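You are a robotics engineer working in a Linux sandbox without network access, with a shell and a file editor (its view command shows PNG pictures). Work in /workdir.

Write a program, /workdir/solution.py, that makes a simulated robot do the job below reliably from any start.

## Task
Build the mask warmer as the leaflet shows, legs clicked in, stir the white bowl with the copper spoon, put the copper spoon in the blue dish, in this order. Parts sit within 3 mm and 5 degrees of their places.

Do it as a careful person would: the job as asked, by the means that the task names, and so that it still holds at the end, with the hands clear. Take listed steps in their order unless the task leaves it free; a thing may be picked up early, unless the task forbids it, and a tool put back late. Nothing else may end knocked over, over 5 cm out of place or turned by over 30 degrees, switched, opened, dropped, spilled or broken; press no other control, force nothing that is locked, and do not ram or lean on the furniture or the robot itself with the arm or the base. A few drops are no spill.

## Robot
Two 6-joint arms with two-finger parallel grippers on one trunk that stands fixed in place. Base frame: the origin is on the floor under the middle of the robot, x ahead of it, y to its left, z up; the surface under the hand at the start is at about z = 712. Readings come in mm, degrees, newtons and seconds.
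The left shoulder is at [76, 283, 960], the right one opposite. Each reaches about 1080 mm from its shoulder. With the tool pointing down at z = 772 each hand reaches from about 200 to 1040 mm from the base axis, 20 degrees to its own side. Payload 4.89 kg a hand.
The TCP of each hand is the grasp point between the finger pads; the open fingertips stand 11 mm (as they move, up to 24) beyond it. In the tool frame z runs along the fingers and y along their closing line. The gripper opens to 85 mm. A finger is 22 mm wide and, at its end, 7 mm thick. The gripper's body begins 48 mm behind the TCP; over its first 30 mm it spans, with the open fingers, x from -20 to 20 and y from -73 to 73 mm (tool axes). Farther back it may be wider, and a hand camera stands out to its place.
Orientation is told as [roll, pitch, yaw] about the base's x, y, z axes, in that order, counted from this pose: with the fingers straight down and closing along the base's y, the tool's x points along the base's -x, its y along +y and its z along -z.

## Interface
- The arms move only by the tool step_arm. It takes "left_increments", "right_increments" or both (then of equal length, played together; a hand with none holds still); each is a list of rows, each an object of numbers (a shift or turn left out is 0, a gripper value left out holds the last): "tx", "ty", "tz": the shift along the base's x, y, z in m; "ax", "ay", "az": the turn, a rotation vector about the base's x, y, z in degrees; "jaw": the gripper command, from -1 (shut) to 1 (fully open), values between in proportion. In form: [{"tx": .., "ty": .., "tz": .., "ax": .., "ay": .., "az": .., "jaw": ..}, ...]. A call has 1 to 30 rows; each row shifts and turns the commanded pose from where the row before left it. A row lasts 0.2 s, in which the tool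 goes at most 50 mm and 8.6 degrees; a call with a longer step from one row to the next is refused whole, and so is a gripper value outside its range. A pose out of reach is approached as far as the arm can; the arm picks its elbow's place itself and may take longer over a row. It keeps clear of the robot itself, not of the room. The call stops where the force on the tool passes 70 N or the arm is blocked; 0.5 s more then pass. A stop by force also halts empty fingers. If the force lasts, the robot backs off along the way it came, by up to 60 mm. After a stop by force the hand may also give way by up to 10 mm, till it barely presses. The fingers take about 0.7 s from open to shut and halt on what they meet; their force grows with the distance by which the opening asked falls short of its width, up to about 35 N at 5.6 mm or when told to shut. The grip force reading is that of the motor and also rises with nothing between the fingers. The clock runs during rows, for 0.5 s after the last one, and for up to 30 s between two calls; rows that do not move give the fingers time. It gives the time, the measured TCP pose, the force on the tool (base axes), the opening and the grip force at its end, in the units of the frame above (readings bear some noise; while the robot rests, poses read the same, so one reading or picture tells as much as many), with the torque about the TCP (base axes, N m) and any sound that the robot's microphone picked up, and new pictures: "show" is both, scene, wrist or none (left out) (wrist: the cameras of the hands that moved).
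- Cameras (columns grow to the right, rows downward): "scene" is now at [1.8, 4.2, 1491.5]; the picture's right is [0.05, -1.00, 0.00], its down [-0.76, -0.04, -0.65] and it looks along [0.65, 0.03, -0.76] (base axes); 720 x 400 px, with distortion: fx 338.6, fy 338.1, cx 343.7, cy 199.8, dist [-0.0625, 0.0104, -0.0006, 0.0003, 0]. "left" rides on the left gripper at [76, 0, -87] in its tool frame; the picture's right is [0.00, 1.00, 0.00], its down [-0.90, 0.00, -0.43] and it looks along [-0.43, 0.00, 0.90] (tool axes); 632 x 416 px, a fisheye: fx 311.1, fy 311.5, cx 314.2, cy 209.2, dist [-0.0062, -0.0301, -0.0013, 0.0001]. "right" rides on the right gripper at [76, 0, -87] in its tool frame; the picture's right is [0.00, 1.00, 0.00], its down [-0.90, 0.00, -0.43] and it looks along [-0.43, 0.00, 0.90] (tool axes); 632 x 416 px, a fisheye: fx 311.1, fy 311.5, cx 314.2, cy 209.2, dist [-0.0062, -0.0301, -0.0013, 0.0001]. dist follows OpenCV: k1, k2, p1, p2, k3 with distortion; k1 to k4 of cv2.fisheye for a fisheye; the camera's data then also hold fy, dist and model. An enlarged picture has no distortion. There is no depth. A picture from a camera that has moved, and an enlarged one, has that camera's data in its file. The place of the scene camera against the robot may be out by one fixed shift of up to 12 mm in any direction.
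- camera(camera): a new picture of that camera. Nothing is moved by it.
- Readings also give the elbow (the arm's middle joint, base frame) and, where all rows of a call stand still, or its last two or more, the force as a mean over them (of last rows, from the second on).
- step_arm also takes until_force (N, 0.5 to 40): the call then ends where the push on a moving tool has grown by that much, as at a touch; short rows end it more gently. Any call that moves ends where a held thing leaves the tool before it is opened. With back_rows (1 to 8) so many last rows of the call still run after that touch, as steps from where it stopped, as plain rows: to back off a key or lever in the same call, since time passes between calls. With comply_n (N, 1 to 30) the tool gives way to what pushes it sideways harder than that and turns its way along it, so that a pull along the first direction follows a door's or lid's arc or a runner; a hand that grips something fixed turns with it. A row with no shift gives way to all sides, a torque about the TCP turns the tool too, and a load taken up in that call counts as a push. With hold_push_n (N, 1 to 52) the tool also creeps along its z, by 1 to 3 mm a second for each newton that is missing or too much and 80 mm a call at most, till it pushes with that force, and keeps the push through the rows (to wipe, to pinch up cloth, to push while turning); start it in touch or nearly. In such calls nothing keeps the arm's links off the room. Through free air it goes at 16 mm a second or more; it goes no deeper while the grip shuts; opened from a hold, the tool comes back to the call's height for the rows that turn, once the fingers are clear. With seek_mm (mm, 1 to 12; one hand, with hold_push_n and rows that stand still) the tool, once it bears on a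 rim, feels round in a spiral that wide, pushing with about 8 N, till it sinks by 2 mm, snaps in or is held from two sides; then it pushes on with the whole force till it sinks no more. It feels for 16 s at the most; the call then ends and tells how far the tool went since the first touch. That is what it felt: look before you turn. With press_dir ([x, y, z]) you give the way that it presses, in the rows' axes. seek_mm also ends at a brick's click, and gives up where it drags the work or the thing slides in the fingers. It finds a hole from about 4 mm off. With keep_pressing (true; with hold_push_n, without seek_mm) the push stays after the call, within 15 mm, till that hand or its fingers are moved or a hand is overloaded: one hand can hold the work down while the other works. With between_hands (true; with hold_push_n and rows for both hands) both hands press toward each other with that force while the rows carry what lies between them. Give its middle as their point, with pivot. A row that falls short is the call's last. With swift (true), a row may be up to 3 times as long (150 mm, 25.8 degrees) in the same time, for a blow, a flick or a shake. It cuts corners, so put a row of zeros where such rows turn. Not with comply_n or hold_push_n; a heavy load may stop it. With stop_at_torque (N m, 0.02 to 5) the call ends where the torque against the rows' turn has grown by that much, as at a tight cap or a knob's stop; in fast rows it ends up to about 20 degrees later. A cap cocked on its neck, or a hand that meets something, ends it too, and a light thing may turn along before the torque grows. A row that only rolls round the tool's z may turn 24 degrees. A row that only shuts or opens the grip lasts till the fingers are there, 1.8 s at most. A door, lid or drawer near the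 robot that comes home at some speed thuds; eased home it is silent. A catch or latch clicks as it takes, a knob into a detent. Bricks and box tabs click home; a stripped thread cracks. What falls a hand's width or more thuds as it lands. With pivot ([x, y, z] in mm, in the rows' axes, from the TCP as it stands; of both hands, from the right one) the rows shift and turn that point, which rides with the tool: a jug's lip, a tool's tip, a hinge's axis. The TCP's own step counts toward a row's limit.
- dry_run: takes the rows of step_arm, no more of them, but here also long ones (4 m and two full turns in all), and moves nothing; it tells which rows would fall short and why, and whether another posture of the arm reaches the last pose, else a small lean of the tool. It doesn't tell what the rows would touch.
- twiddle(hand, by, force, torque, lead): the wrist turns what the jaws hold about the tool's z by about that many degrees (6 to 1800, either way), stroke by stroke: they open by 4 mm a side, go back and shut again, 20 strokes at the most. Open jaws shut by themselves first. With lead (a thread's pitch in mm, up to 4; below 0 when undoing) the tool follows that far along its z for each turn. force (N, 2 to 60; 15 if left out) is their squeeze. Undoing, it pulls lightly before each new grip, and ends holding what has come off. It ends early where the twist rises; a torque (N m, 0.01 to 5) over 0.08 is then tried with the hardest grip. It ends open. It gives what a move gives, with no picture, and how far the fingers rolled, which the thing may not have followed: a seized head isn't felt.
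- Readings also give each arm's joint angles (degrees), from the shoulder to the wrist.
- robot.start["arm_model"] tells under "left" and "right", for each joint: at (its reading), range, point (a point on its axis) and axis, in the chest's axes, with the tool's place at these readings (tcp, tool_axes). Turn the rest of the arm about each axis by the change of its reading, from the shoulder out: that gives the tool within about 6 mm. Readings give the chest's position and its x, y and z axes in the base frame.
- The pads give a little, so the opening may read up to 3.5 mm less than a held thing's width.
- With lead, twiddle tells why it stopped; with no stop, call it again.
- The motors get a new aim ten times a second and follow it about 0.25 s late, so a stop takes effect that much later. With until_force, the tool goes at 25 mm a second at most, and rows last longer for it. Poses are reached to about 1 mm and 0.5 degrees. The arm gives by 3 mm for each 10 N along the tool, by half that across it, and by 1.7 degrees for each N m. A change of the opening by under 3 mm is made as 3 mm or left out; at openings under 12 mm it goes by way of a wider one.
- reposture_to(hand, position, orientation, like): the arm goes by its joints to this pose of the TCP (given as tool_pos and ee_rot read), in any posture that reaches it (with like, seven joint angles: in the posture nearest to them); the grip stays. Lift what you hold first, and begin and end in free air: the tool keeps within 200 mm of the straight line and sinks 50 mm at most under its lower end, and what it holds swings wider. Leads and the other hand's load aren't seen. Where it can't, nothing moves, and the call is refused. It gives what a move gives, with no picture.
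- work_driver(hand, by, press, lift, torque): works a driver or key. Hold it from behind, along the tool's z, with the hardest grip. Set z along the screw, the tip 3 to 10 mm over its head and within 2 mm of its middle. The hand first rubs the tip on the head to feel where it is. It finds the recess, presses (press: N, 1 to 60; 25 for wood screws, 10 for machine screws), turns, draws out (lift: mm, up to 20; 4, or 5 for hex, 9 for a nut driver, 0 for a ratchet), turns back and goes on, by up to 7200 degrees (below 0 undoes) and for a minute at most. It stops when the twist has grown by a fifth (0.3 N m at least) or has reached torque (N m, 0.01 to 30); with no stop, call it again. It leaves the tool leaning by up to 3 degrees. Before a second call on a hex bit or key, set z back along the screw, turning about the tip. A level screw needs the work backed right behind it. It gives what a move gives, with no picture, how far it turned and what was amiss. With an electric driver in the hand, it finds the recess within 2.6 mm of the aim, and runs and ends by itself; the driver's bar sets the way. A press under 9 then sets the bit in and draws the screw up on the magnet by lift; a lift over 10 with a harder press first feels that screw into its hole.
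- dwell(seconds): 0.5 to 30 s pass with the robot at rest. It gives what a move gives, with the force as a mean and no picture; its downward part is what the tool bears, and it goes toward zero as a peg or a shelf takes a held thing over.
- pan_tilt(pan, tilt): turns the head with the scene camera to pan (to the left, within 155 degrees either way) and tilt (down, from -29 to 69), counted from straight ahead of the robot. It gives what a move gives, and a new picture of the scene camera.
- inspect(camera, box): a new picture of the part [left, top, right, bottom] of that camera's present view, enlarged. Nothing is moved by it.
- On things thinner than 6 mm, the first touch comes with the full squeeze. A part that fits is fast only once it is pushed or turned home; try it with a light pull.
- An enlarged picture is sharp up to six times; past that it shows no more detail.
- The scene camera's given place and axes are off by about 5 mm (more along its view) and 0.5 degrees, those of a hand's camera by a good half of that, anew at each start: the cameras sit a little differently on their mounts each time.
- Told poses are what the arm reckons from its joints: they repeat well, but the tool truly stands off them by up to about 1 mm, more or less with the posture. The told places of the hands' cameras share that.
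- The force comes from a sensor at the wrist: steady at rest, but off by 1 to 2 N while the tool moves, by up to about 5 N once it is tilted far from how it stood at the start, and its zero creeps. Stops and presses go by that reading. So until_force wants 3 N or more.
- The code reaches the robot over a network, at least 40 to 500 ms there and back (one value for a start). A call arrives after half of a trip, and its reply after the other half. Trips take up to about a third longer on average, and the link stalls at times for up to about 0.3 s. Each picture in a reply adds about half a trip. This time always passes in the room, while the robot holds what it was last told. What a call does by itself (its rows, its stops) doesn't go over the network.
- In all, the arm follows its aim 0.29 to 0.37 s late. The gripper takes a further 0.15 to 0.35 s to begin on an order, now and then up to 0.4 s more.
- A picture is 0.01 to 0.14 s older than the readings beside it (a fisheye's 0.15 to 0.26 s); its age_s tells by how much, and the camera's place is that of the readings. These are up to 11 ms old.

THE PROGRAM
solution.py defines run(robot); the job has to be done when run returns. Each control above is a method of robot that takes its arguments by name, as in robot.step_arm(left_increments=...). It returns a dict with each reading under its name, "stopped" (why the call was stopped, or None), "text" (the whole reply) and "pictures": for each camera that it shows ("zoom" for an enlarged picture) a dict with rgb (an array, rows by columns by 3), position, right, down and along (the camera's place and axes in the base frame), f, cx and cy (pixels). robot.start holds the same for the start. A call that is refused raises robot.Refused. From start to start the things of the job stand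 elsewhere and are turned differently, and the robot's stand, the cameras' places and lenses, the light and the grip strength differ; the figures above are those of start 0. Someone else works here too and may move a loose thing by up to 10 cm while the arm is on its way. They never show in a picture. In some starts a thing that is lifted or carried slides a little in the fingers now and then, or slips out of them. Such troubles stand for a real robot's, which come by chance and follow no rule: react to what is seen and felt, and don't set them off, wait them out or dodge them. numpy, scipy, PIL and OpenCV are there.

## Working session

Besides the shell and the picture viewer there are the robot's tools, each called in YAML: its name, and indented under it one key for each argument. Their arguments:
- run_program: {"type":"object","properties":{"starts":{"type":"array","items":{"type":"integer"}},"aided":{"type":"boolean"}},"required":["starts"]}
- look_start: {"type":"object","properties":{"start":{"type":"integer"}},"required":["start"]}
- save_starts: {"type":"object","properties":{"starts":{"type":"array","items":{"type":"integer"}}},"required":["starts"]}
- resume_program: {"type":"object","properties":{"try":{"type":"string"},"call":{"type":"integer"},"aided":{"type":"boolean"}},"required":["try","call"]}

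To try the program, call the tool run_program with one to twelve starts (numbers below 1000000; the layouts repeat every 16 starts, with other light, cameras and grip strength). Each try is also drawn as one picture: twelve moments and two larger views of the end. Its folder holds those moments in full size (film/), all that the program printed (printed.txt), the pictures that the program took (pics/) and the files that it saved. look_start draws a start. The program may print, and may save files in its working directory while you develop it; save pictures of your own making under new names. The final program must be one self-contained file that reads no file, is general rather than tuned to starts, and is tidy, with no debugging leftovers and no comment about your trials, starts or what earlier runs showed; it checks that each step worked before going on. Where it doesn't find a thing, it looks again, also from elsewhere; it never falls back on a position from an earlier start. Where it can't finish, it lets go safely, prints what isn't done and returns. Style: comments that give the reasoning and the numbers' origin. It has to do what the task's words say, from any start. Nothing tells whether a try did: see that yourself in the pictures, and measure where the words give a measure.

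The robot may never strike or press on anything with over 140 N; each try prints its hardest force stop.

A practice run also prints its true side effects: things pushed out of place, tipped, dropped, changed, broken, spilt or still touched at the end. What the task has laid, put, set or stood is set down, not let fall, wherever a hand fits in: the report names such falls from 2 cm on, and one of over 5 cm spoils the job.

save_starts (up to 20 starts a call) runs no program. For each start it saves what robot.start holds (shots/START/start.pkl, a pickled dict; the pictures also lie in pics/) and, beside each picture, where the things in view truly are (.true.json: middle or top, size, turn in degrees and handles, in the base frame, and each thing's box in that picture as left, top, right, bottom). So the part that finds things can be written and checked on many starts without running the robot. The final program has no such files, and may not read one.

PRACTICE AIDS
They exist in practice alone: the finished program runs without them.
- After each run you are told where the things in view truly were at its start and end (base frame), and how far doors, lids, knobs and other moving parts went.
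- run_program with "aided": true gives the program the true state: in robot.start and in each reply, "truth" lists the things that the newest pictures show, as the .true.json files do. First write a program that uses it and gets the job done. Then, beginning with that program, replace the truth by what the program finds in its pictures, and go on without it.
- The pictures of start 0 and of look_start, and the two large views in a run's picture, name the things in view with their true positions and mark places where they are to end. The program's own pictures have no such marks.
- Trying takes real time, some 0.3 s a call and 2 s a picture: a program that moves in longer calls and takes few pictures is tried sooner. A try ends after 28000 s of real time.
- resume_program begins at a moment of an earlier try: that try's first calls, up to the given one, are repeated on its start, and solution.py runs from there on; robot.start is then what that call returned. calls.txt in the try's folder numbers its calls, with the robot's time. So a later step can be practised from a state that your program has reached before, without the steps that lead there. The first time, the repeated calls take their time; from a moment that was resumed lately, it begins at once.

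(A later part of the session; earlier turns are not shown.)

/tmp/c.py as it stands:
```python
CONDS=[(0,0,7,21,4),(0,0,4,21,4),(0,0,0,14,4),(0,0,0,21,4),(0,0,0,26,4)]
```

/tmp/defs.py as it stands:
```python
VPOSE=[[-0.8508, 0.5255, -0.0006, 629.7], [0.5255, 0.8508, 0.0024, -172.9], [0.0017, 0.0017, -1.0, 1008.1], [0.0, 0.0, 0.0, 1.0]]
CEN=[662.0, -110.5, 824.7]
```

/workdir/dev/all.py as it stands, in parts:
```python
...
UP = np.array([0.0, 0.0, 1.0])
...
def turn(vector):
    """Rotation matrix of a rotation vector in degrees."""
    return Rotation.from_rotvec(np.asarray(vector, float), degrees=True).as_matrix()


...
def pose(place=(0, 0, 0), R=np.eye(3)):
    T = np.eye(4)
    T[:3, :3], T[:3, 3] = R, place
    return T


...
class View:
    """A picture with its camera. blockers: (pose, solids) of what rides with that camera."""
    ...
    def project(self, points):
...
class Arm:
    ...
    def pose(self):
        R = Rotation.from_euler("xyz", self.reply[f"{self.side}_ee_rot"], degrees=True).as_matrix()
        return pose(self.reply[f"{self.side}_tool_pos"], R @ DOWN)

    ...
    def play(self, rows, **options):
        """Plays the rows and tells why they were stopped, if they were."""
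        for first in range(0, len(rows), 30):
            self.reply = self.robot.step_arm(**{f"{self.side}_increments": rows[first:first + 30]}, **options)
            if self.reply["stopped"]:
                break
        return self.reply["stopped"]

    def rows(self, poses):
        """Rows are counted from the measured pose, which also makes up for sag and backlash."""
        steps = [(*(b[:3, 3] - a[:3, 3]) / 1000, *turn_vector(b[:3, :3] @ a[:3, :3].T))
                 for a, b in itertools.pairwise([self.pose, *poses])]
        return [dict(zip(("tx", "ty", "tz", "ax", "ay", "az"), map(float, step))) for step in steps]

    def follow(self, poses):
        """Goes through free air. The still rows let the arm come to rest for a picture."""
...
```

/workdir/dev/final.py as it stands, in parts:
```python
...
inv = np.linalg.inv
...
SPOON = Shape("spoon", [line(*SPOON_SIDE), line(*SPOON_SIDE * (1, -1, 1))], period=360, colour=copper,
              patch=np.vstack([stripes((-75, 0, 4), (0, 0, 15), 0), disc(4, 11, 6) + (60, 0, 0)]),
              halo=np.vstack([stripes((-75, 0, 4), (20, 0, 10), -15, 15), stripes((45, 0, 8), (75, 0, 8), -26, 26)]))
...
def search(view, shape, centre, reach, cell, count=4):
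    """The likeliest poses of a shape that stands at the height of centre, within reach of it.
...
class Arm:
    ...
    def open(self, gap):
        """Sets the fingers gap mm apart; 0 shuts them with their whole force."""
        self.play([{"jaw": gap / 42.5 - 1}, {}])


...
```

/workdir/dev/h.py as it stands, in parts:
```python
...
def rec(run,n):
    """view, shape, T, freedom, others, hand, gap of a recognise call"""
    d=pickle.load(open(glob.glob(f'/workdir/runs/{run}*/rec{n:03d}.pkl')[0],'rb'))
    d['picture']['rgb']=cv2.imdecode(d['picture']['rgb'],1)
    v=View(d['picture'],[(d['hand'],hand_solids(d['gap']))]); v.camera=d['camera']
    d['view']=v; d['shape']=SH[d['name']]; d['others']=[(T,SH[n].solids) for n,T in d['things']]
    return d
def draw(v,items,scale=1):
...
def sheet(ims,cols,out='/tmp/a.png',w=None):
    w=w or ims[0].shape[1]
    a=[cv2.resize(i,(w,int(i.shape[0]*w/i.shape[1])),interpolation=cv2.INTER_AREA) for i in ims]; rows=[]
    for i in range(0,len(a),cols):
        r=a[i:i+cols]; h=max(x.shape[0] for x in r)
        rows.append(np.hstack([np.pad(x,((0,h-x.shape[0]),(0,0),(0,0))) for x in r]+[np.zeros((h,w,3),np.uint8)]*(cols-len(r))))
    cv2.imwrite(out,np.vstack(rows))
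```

```bash
cd /workdir/runs; for f in 0[2-4]*/log.txt; do if grep -q "in hand spoon" $f; then echo "${f%/log.txt} $(grep -E "check_load spoon|in hand spoon|pick \('spoon|pick spoon" $f | sed -E "s/^\[([0-9]+)s.*check_load spoon.*/t\1/; s/.*in hand spoon.* w ([0-9.]+).*/w\1/; s/^\[([0-9]+)s.*pick.*\[\[([^]]*)\].*/P(\2)/" | tr '\n' ' ' | cut -c1-200)"; fi; done
```

```text
022_start0 t436 w9.2 t446 w9.2 t449 w9.2 t452 w9.2 t473 w9.2 t488 w9.2 t503 w9.2 
034_start32 t411 w8.4 
034_start40 t432 w8.5 
035_start48 t450 w8.4 t460 w8.4 t536 w8.4 t543 w8.4 t546 w8.4 t553 w8.4 
035_start53 t503 w8.8 t512 w8.8 t584 w8.5 
035_start56 t414 w8.4 t421 w8.4 
036_start33 t458 w9.9 t466 w9.9 t545 w9.9 t553 w9.9 t556 w9.9 t562 w9.9 t634 w9.9 t644 w9.9 t648 w9.9 
036_start34 t563 w10.0 t571 w10.0 t650 w10.0 t659 w10.0 t663 w10.0 t669 w10.0 t696 w10.0 t701 w10.0 
036_start35 t412 w10.0 t419 w10.0 t496 w10.0 t503 w10.0 t508 w10.0 t533 w10.0 t538 w10.0 t633 w10.0 t642 w10.0 
036_start38 t482 w9.9 t492 w9.9 t565 w9.2 t579 w9.2 t585 w9.2 t662 w10.3 t672 w10.3 t676 w10.3 
036_start39 t492 w10.0 t502 w10.0 t575 t581 t637 w10.4 t646 w10.4 t719 w10.4 t726 w10.4 t730 w10.4 t735 w10.4 t839 w10.0 t894 w10.0 
038_start41 t407 w12.1 t416 w12.1 t480 w12.1 t487 w11.6 t490 w11.6 
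038_start42 t517 w12.1 t525 w12.1 t598 w12.1 t606 w12.1 
038_start43 t439 w12.2 t446 w12.2 t513 w12.2 t521 w12.2 t524 w12.2 t528 w12.2 
038_start45 t595 w12.0 t606 w12.0 t676 w12.0 t684 w12.0 t735 w12.4 t738 w12.4 t802 w12.4 t805 w12.4 
038_start46 t442 w11.5 t449 w11.5 t518 w11.5 t525 w11.5 
038_start47 t492 w12.0 t500 w12.0 t570 w12.0 t579 w12.0 
038_start49 t500 w12.0 t508 w12.0 t578 w12.0 t585 w12.0 
038_start51 t443 w12.0 t450 w12.0 t524 w12.0 t531 w12.0 
038_start52 t452 w12.1 t459 w12.1 t524 w11.5 t531 w11.5 t568 w11.5 t571 w11.5 t575 w11.5 t579 w11.5 t636 w12.1 t646 w12.1 t650 w12.1 
038_start54 t560 w12.0 t570 w12.0 t640 w12.0 t649 w12.0 t695 w12.0 t698 w12.0 
039_start36 P(0.31, -0.0, -0.95) t433 w11.9 t441 w11.9 t506 w11.9 t512 w11.9 t516 w11.9 P(0.31, 0.09, -0.95) t577 w11.9 t580 w11.9 
039_start45 P(0.0, 0.09, -1.0) t551 w12.0 t557 w12.0 t625 w12.0 t693 w2.0 P(-0.0, -0.09, -1.0) t773 w12.4 t784 w12.4 t788 w12.4 
040_start37 P(0.86, -0.07, -0.5) t438 w11.5 P(0.31, -0.0, -0.95) t496 w11.9 t502 w11.9 P(0.31, -0.0, -0.95) P(0.31, -0.0, -0.95) t719 w12.2 t744 w12.2 t762 w12.2 P(0.31, -0.0, -0.95) t848 w11.9 t878 w11.9 t949 w1
040_start44 P(0.41, -0.0, -0.91) t628 w12.0 t635 w12.0 t707 w12.0 
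040_start45 P(0.0, 0.0, -1.0) t490 w12.0 t495 w12.0 P(-0.0, -0.09, -1.0) t637 w12.0 t643 w12.0 t716 w12.0 
040_start50 P(0.0, 0.0, -1.0) t588 w12.2 t594 w12.2 t672 w11.5 
```

```bash
cd /workdir/dev; cat > probe2.py <<'E'

def run(robot):
    np.set_printoptions(suppress=True,precision=1,linewidth=200)
    a=Arm(robot,'left'); middle=a.pose; c=np.array(CEN)
    v=View(robot.camera(camera='scene')['pictures']['scene'])
    x,y=v.project(c+(0,0,25)).astype(int).tolist()
    def shot():
        r=robot.inspect(camera='scene',box=[x-40,y-40,x+40,y+40])
        t={t['name']:t for t in r.get('truth',[])}; s=t.get('copper spoon',{})
        return a.gap,s.get('centre'),s.get('tilt'),s.get('yaw'),s.get('foot_top_z'),t.get('white bowl',{}).get('centre')
    print(shot())
    done=np.arange(1,ROUNDS*12+1)/12; radii=R*np.clip(2*done,0,1)
    ps=[pose(turn(360*n*UP)@(r,0,0)+(0,0,DZ))@middle for r,n in zip(radii,done)]
    for k in range(0,len(ps),24):
        a.play(a.rows(ps[k:k+24])); print(k//12+2,*shot())
E
echo "R,DZ,ROUNDS=21,0,22" > /tmp/c.py; cat all.py /tmp/defs.py /tmp/c.py probe2.py > ../solution.py
```

```text
(no output)
```

resume_program:
  try: "040_start50"
  call: 275
  aided: true

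```text
start 50: the program ran to its end; ended at 677 s after 24 calls; force stops 0; side effects: warm spoon is still touched; picture: runs/044_start50/film.png
truly, at the start (base frame, mm): red candle cup middle [446.0, -98.0, 727.0], turned 139.0 degrees; beeswax candle middle [385.0, -167.0, 732.0], turned -36.0 degrees; warming plate middle [898.0, 80.0, 721.0], turned 164.0 degrees; white bowl middle [536.0, -250.0, 744.0], turned -60.0 degrees; brass leg middle [775.0, 164.0, 765.0], turned -61.0 degrees; brass leg middle [731.0, 141.0, 765.0], turned -61.0 degrees; brass leg middle [687.0, 117.0, 765.0], turned -61.0 degrees; brass leg middle [643.0, 93.0, 765.0], turned -61.0 degrees; copper spoon middle [533.0, 0.0, 720.0], turned 87.0 degrees; blue dish top [372.0, -305.0, 715.0], turned -40.0 degrees; leaflet middle [767.0, -386.0, 845.0], turned -142.0 degrees; blue dish middle [372.0, -305.0, 719.0], turned -40.0 degrees; flat oil bottle middle [406.0, -495.0, 721.0], turned -55.0 degrees; wrapped shea bar middle [340.0, -439.0, 722.0], turned -127.0 degrees; warmer base middle [662.0, -110.0, 722.0], turned -135.0 degrees; honey tin middle [277.0, -382.0, 722.0], turned -135.0 degrees
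truly, at the end (base frame, mm): red candle cup middle [661.0, -111.0, 734.0], turned 154.0 degrees; beeswax candle middle [663.0, -111.0, 743.0], turned -21.0 degrees; warming plate middle [662.0, -110.0, 807.0], turned 135.0 degrees; white bowl middle [661.0, -111.0, 835.0], turned -45.0 degrees; brass leg middle [588.0, -110.0, 766.0], turned -76.0 degrees; brass leg middle [662.0, -37.0, 766.0], turned -81.0 degrees; brass leg middle [662.0, -184.0, 766.0], turned -77.0 degrees; copper spoon middle [697.0, -118.0, 901.0], turned 147.0 degrees; blue dish top [372.0, -305.0, 715.0], turned -40.0 degrees; warmer base middle [662.0, -110.0, 722.0], turned -135.0 degrees; leaflet middle [767.0, -386.0, 845.0], turned -142.0 degrees; leg block middle [709.0, 129.0, 722.0], turned -151.0 degrees; second window handle middle [697.0, -758.0, 1077.0], turned to 0.0 degrees (shut 0.0, open 90.0); pink gift box left front ear middle [301.0, -641.0, 713.0], turned to -0.0 degrees (shut 90.0, open 0.0); blue dish middle [372.0, -305.0, 719.0], turned -40.0 degrees
truly, parts that move: second window handle turns from 0 (shut) to 90 (open) degrees: 0 at the start, 0 to 0 on the way, 0 at the end; pink gift box left front ear turns from 90 (shut) to 0 (open) degrees: -0 at the start, -0 to -0 on the way, -0 at the end
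(12.2, [675.0, -118.0, 901.0], 83, 148.0, [813.0, 989.0], [661.0, -111.0, 835.0])
2 12.2 [696.0, -118.0, 901.0] 83 148.0 [813.0, 989.0] [661.0, -111.0, 835.0]
4 12.2 [696.0, -117.0, 901.0] 83 144.0 [813.0, 990.0] [661.0, -111.0, 835.0]
6 12.2 [696.0, -118.0, 900.0] 83 144.0 [812.0, 989.0] [661.0, -111.0, 835.0]
8 12.2 [696.0, -117.0, 901.0] 83 145.0 [813.0, 989.0] [661.0, -111.0, 835.0]
10 12.2 [696.0, -117.0, 901.0] 83 145.0 [813.0, 990.0] [661.0, -111.0, 835.0]
12 12.2 [696.0, -118.0, 901.0] 83 145.0 [813.0, 989.0] [661.0, -111.0, 835.0]
14 12.2 [697.0, -118.0, 901.0] 83 145.0 [813.0, 989.0] [661.0, -111.0, 835.0]
16 12.2 [696.0, -117.0, 901.0] 83 146.0 [813.0, 989.0] [661.0, -111.0, 835.0]
18 12.2 [696.0, -117.0, 901.0] 83 146.0 [813.0, 989.0] [661.0, -111.0, 835.0]
20 12.2 [696.0, -118.0, 901.0] 83 146.0 [813.0, 989.0] [661.0, -111.0, 835.0]
22 12.2 [697.0, -118.0, 901.0] 84 147.0 [813.0, 989.0] [661.0, -111.0, 835.0]
```

```bash
cd /workdir/dev; python - <<'E'
exec(open('h.py').read())
ims=[cv2.imread(f) for f in sorted(glob.glob('../runs/044_start50/pics/*_zoom.png'))]
sheet(ims,6,w=220)
E
```

```text
(no output)
```

View /tmp/a.png

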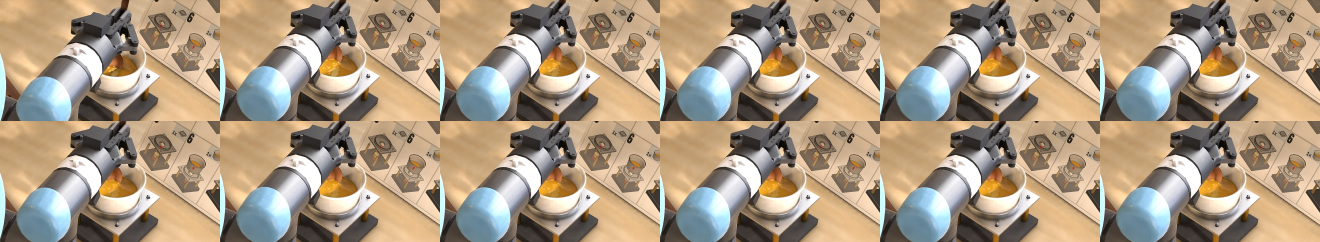

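```bash
cd /workdir/dev; python - <<'E'
exec(open('h.py').read())
ims=[cv2.imread(f) for f in sorted(glob.glob('../runs/044_start50/pics/*_zoom.png'))]
h,w=ims[0].shape[:2]
ims=[i[int(h*.33):int(h*.7),int(w*.45):int(w*.72)] for i in ims]
sheet(ims,6,w=215)
E
```

```text
(no output)
```

View /tmp/a.png

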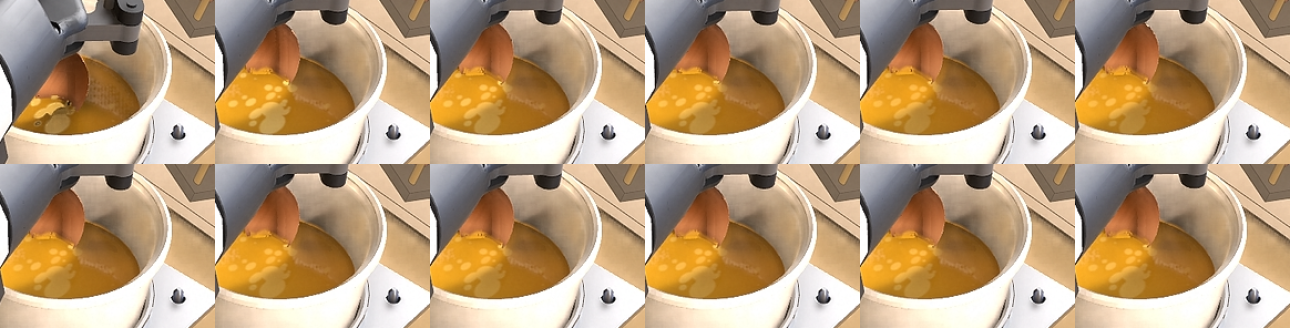

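```bash
cd /workdir/runs; for r in 039_start36 039_start45 040_start37 040_start44 040_start45 040_start50; do echo $r; grep -E "in hand (spoon|cup|candle)" $r/log.txt | sed 's/  */ /g' | cut -c1-80 | head -9; done; cat ../dev/ba.py | head -40
```

```text
039_start36
 in hand cup [0.2 0.6 0.4] [ 0. -0.3 -0. ] w 47.6
 in hand cup [-0. 0.2 0.2] [ 0. -0.1 -0. ] w 47.6
 in hand candle [0.2 0.5 0.2] [-0.1 -0.3 -0. ] w 37.7
 in hand candle [ 0. -0.1 0.4] [-0. 0.1 0. ] w 37.7
 in hand spoon [-0.2 0.2 0.7] [-1.4 2.1 0.1] w 11.9
 in hand spoon [-0.3 -0.2 0.6] [-0.4 0.1 -0.4] w 11.9
 in hand spoon [0.4 1.3 0.2] [-2.2 -0.3 0.5] w 11.9
 in hand spoon [0.1 0.4 1.6] [3.7 0.7 0.9] w 11.9
 in hand spoon [-0.2 -0.3 -0.3] [ 1.4 -0.1 0.1] w 11.9
039_start45
 in hand cup [ 0.5 -0.4 -0.4] [-0.1 -0.3 -0. ] w 47.2
 in hand cup [-0.1 -0.1 0.3] [-0. -0.1 0. ] w 47.2
 in hand candle [ 0.4 -0.2 0.3] [ 0.1 -0.3 0. ] w 38.0
 in hand candle [-0.4 -0.3 -0. ] [ 0. 0.2 -0. ] w 38.0
 in hand spoon [0.2 0.3 0.4] [-0.9 -0.9 0.2] w 12.0
 in hand spoon [-0.6 0.2 7.1] [-0.8 5.3 1.4] w 12.0
 in hand spoon [0. 0.8 0.3] [-5.9 0.1 0.3] w 12.0
 in hand spoon [-1.3 0.3 11.8] [ 1.8 11.9 2.1] w 2.0
 in hand spoon [ 0.3 -0.3 1.7] [ 2.1 1.6 -0.4] w 12.4
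040_start37
 in hand cup [-0.1 -0. 1.4] [-0.1 -0.4 -0. ] w 47.6 slide 1.4
 in hand cup [-0.3 0.1 0.1] [ 0.1 -0. 0. ] w 47.6 slide 0.3
 in hand candle [-0.3 -0.2 1.3] [ 0.3 -0.6 -0. ] w 37.1 slide 1.5
 in hand candle [-0.3 0.4 0.4] [0. 0.3 0. ] w 37.1 slide 0.5
 in hand spoon [ 0.7 -0.9 0.5] [-0.6 -0.1 0. ] w 11.5 slide 0.8
 in hand spoon [-0.3 -0.1 0.7] [ 0.4 -0.4 -0.2] w 11.9 slide 0.9
 in hand spoon [-0.4 -0.1 1.5] [-0.6 0.6 0.2] w 11.9 slide 1.2
 in hand spoon [ 0.4 -0.3 -0.1] [0.2 0.1 0.1] w 12.2 slide 0.5
 in hand spoon [-0.2 -0.8 -0.3] [ 0.3 -0.5 -0.2] w 12.2 slide 0.5
040_start44
 in hand cup [-0. -0.4 -0. ] [-0.1 -0.3 0. ] w 48.0 slide 0.4
 in hand cup [ 0.3 -0.1 0.3] [-0. -0.1 -0. ] w 48.0 slide 0.4
 in hand candle [-0. -0.7 0.5] [ 0.1 -0.4 -0. ] w 37.6 slide 0.8
 in hand candle [ 0.7 -0.9 -2.8] [-0.1 0. -0. ] w 37.6 slide 3.0
 in hand candle [ 0.2 -0. -0.1] [ 0. 0.1 -0. ] w 37.6 slide 0.3
 in hand spoon [ 0.8 -0.2 0.3] [ 0.3 -0.3 -0.2] w 12.0 slide 0.8
 in hand spoon [ 1. -0.4 -0.5] [-0.3 -1.4 0. ] w 12.0 slide 0.7
 in hand spoon [ 0.7 0.5 -1.1] [-0.7 -0.5 0.2] w 12.0 slide 0.8
040_start45
 in hand cup [ 0.5 -0.1 -0.2] [-0. -0.4 -0. ] w 47.2 slide 0.4
 in hand cup [-0.4 -0. 0.3] [0.1 0. 0. ] w 47.2 slide 0.4
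 in hand candle [ 0.8 0.3 -0.9] [-0.4 2.5 0. ] w 38.0 slide 2.3
 in hand candle [-0.4 -0.2 0.2] [ 0.1 -0. 0. ] w 38.0 slide 0.4
 in hand spoon [-0.5 0.3 1.4] [-0.2 1. 0.4] w 12.0 slide 0.6
 in hand spoon [ 0.1 -0.1 1.3] [0.4 0.4 0.2] w 12.0 slide 1.0
 in hand spoon [0. 0.2 1.4] [0.2 0. 0.4] w 12.0 slide 1.4
 in hand spoon [ 0.2 -0.3 1.5] [ 0.4 -0.2 0. ] w 12.0 slide 1.7
 in hand spoon [-0.7 -0.4 1.2] [-0.3 1.1 -0.5] w 12.0 slide 0.4
040_start50
 in hand cup [0.1 0.2 1. ] [-0. -0.6 0. ] w 47.4 slide 1.1
 in hand cup [-0.5 0.1 -0.1] [ 0.1 -0. -0. ] w 47.4 slide 0.5
 in hand candle [0. 0.1 1. ] [ 0.2 -0.5 0. ] w 38.1 slide 1.1
 in hand candle [-0.5 -0.1 0.2] [ 0.3 0.2 -0. ] w 38.1 slide 0.4
 in hand spoon [0.2 0.3 1.5] [ 0. 0.1 -0.4] w 12.2 slide 1.5
 in hand spoon [-0.2 -0.4 2.3] [-0.1 0.9 -0. ] w 12.2 slide 1.6
 in hand spoon [ 0.1 -0.1 0.8] [-0.6 0.1 0.1] w 11.5 slide 0.8
exec(open('h.py').read())
import re
def recs(pat,runs='03[4-9]'):
    out=[]
    for d in sorted(glob.glob(f'/workdir/runs/{runs}_*')):
        try: L=open(d+'/log.txt').read().split('\n')
        except: continue
        ns=[(int(m.group(1)),l) for l in L for m in [re.search(r'#(\d+) '+pat,l)] if m]
        if ns: out.append((d.split('/')[-1],ns))
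    return out
if __name__=='__main__':
    R=recs('(spot|confirm) spoon ok'); print(len(R))
    ims=[]
    for run,ns in R[-14::3]:
        for n,_ in ns[:3]:
            d=rec(run,n); v=d['view']; im=draw(v,[(SPOON,d['F'],d['others'])],2)
            ims.append(im)
    d=rec(R[-3][0],R[-3][1][1][0]); print(R[-3][0]); cv2.imwrite('/tmp/a.png',draw(d['view'],[(SPOON,d['F'])],3)[:,650:1250])
    d=rec(R[-3][0],R[-3][1][0][0]); b=draw(d['view'],[(SPOON,d['F'])],2); print(b.shape); cv2.imwrite('/tmp/b.png',b)
```

```bash
cd /workdir/dev; grep -E "check_load spoon" ../runs/040_start50/log.txt | cut -c1-60; python - <<'E'
exec(open('h.py').read())
import re
n=[int(re.search(r'#(\d+)',l).group(1)) for l in open('../runs/040_start50/log.txt') if 'check_load spoon' in l]
d0=rec('040_start50',n[0]); d1=rec('040_start50',n[1])
T0=d1['hand']@inv(d0['hand'])@d0['T']
a=draw(d1['view'],[(SPOON,T0)],3); b=draw(d1['view'],[(SPOON,d1['F'])],3); c=draw(d1['view'],[],3)
print(a.shape)
cv2.imwrite('/tmp/a.png',np.hstack([x[:1000,800:1100] for x in (c,a,b)]))
E
```

```text
[588s c269] #77 check_load spoon ok (534.1,0.8,742.0 y87.7 t
[594s c272] #79 check_load spoon ok (587.3,-147.0,987.4 y148
[672s c290] #82 check_load spoon ok (372.8,-305.7,737.4 y140
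(1248, 1896, 3)
```

View /tmp/a.png

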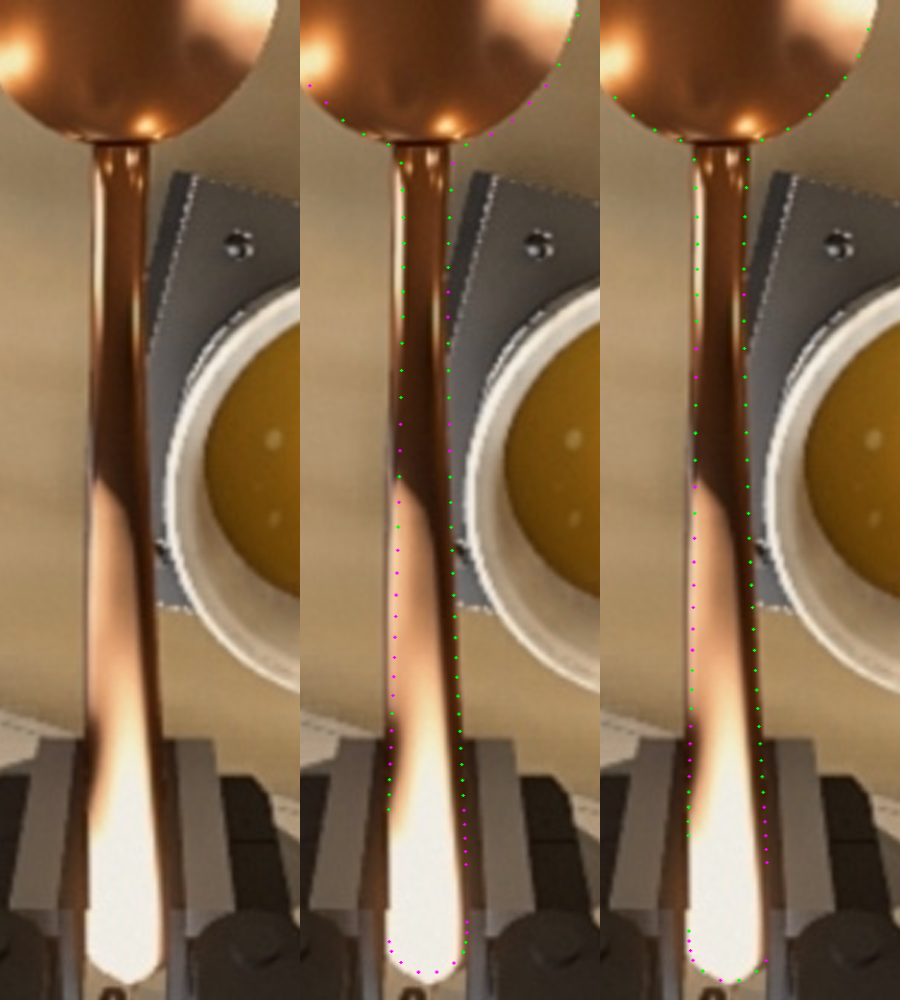

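```bash
cd /workdir/dev; cat > probe2.py <<'E'

def run(robot):
    np.set_printoptions(suppress=True,precision=1,linewidth=200)
    a=Arm(robot,'left'); middle=pose(SHIFT)@a.pose; c=np.array(CEN)
    v=View(robot.camera(camera='scene')['pictures']['scene'])
    x,y=v.project(c+(0,0,25)).astype(int).tolist()
    def shot():
        r=robot.inspect(camera='scene',box=[x-40,y-40,x+40,y+40])
        t={t['name']:t for t in r.get('truth',[])}; s=t.get('copper spoon',{})
        return a.gap,s.get('centre'),s.get('tilt'),s.get('yaw'),t.get('white bowl',{}).get('centre')
    for R,rounds in CONDS:
        done=np.arange(1,rounds*12+1)/12
        a.follow([pose(turn(360*n*UP)@(R,0,0))@middle for n in done]+[pose((21,0,0))@middle]); print(R,rounds,*shot())
E
echo "SHIFT=(-5,1.4,0);CONDS=[(4,1),(12,3),(12,3),(16,3),(16,3),(19,3),(19,3),(22,3),(22,3),(25,3),(25,3),(28,3)]" > /tmp/c.py; cat all.py /tmp/defs.py /tmp/c.py probe2.py > ../solution.py
```

```text
(no output)
```

resume_program:
  try: "040_start50"
  call: 275
  aided: true

```text
start 50: the program ran to its end; ended at 724 s after 36 calls; force stops 0; side effects: warm spoon is still touched; picture: runs/045_start50/film.png
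truly, at the start (base frame, mm): red candle cup middle [446.0, -98.0, 727.0], turned 139.0 degrees; beeswax candle middle [385.0, -167.0, 732.0], turned -36.0 degrees; warming plate middle [898.0, 80.0, 721.0], turned 164.0 degrees; white bowl middle [536.0, -250.0, 744.0], turned -60.0 degrees; brass leg middle [775.0, 164.0, 765.0], turned -61.0 degrees; brass leg middle [731.0, 141.0, 765.0], turned -61.0 degrees; brass leg middle [687.0, 117.0, 765.0], turned -61.0 degrees; brass leg middle [643.0, 93.0, 765.0], turned -61.0 degrees; copper spoon middle [533.0, 0.0, 720.0], turned 87.0 degrees; blue dish top [372.0, -305.0, 715.0], turned -40.0 degrees; leaflet middle [767.0, -386.0, 845.0], turned -142.0 degrees; blue dish middle [372.0, -305.0, 719.0], turned -40.0 degrees; flat oil bottle middle [406.0, -495.0, 721.0], turned -55.0 degrees; wrapped shea bar middle [340.0, -439.0, 722.0], turned -127.0 degrees; warmer base middle [662.0, -110.0, 722.0], turned -135.0 degrees; honey tin middle [277.0, -382.0, 722.0], turned -135.0 degrees
truly, at the end (base frame, mm): red candle cup middle [661.0, -111.0, 734.0], turned 154.0 degrees; beeswax candle middle [663.0, -111.0, 743.0], turned -21.0 degrees; warming plate middle [662.0, -110.0, 807.0], turned 135.0 degrees; white bowl middle [661.0, -111.0, 835.0], turned -45.0 degrees; brass leg middle [588.0, -110.0, 766.0], turned -76.0 degrees; brass leg middle [662.0, -37.0, 766.0], turned -81.0 degrees; brass leg middle [662.0, -184.0, 766.0], turned -77.0 degrees; copper spoon middle [691.0, -116.0, 901.0], turned 145.0 degrees; blue dish top [372.0, -305.0, 715.0], turned -40.0 degrees; warmer base middle [662.0, -110.0, 722.0], turned -135.0 degrees; leaflet middle [767.0, -386.0, 845.0], turned -142.0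 degrees; leg block middle [709.0, 129.0, 722.0], turned -151.0 degrees; second window handle middle [697.0, -758.0, 1077.0], turned to 0.0 degrees (shut 0.0, open 90.0); blue dish middle [372.0, -305.0, 719.0], turned -40.0 degrees; pink gift box left front ear middle [301.0, -641.0, 713.0], turned to -0.0 degrees (shut 90.0, open 0.0)
truly, parts that move: second window handle turns from 0 (shut) to 90 (open) degrees: 0 at the start, 0 to 0 on the way, 0 at the end; pink gift box left front ear turns from 90 (shut) to 0 (open) degrees: -0 at the start, -0 to -0 on the way, -0 at the end
4 1 12.2 [690.0, -117.0, 900.0] 83 148.0 [661.0, -111.0, 835.0]
12 3 12.2 [691.0, -117.0, 902.0] 83 148.0 [661.0, -111.0, 835.0]
12 3 12.2 [691.0, -116.0, 901.0] 83 147.0 [661.0, -111.0, 835.0]
16 3 12.2 [691.0, -117.0, 900.0] 83 147.0 [661.0, -111.0, 835.0]
16 3 12.2 [690.0, -117.0, 901.0] 83 147.0 [661.0, -111.0, 835.0]
19 3 12.2 [691.0, -116.0, 901.0] 83 147.0 [661.0, -111.0, 835.0]
19 3 12.2 [691.0, -117.0, 901.0] 83 147.0 [661.0, -111.0, 835.0]
22 3 12.2 [691.0, -116.0, 902.0] 83 147.0 [661.0, -111.0, 835.0]
22 3 12.2 [691.0, -116.0, 900.0] 83 147.0 [661.0, -111.0, 835.0]
25 3 12.2 [692.0, -117.0, 901.0] 83 147.0 [661.0, -111.0, 835.0]
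25 3 12.2 [692.0, -117.0, 901.0] 84 144.0 [661.0, -111.0, 835.0]
28 3 12.2 [691.0, -116.0, 901.0] 84 145.0 [661.0, -111.0, 835.0]
```

```bash
cd /workdir/dev; cat > fade.py <<'E'
exec(open('h.py').read())
ims=[cv2.imread(f) for f in sorted(glob.glob(f'../runs/{sys.argv[1]}/pics/*_zoom.png'))]
h,w=ims[0].shape[:2]
ims=[i[int(h*.33):int(h*.7),int(w*.45):int(w*.72)] for i in ims]
for i in ims:
    b=i[int(i.shape[0]*.66):int(i.shape[0]*.8),int(i.shape[1]*.15):int(i.shape[1]*.42),0]; print(np.percentile(b,[10,75]),end=' ')
sheet(ims,6,w=215)
E
python fade.py 045_start50; echo; python fade.py 044_start50;  python fade.py 045_start50 >/dev/null
```

```text
[22. 90.] [23. 76.] [23. 72.] [23. 58.] [22. 57.] [23. 53.] [22. 48.] [19. 25.] [19. 25.] [19. 25.] [19. 25.] [19. 25.] 
[16. 61.] [24. 80.] [24. 65.] [24. 60.] [24. 56.] [24. 55.] [24. 56.] [24. 56.] [24. 55.] [24.   55.25] [24. 55.] [24. 56.] 
```

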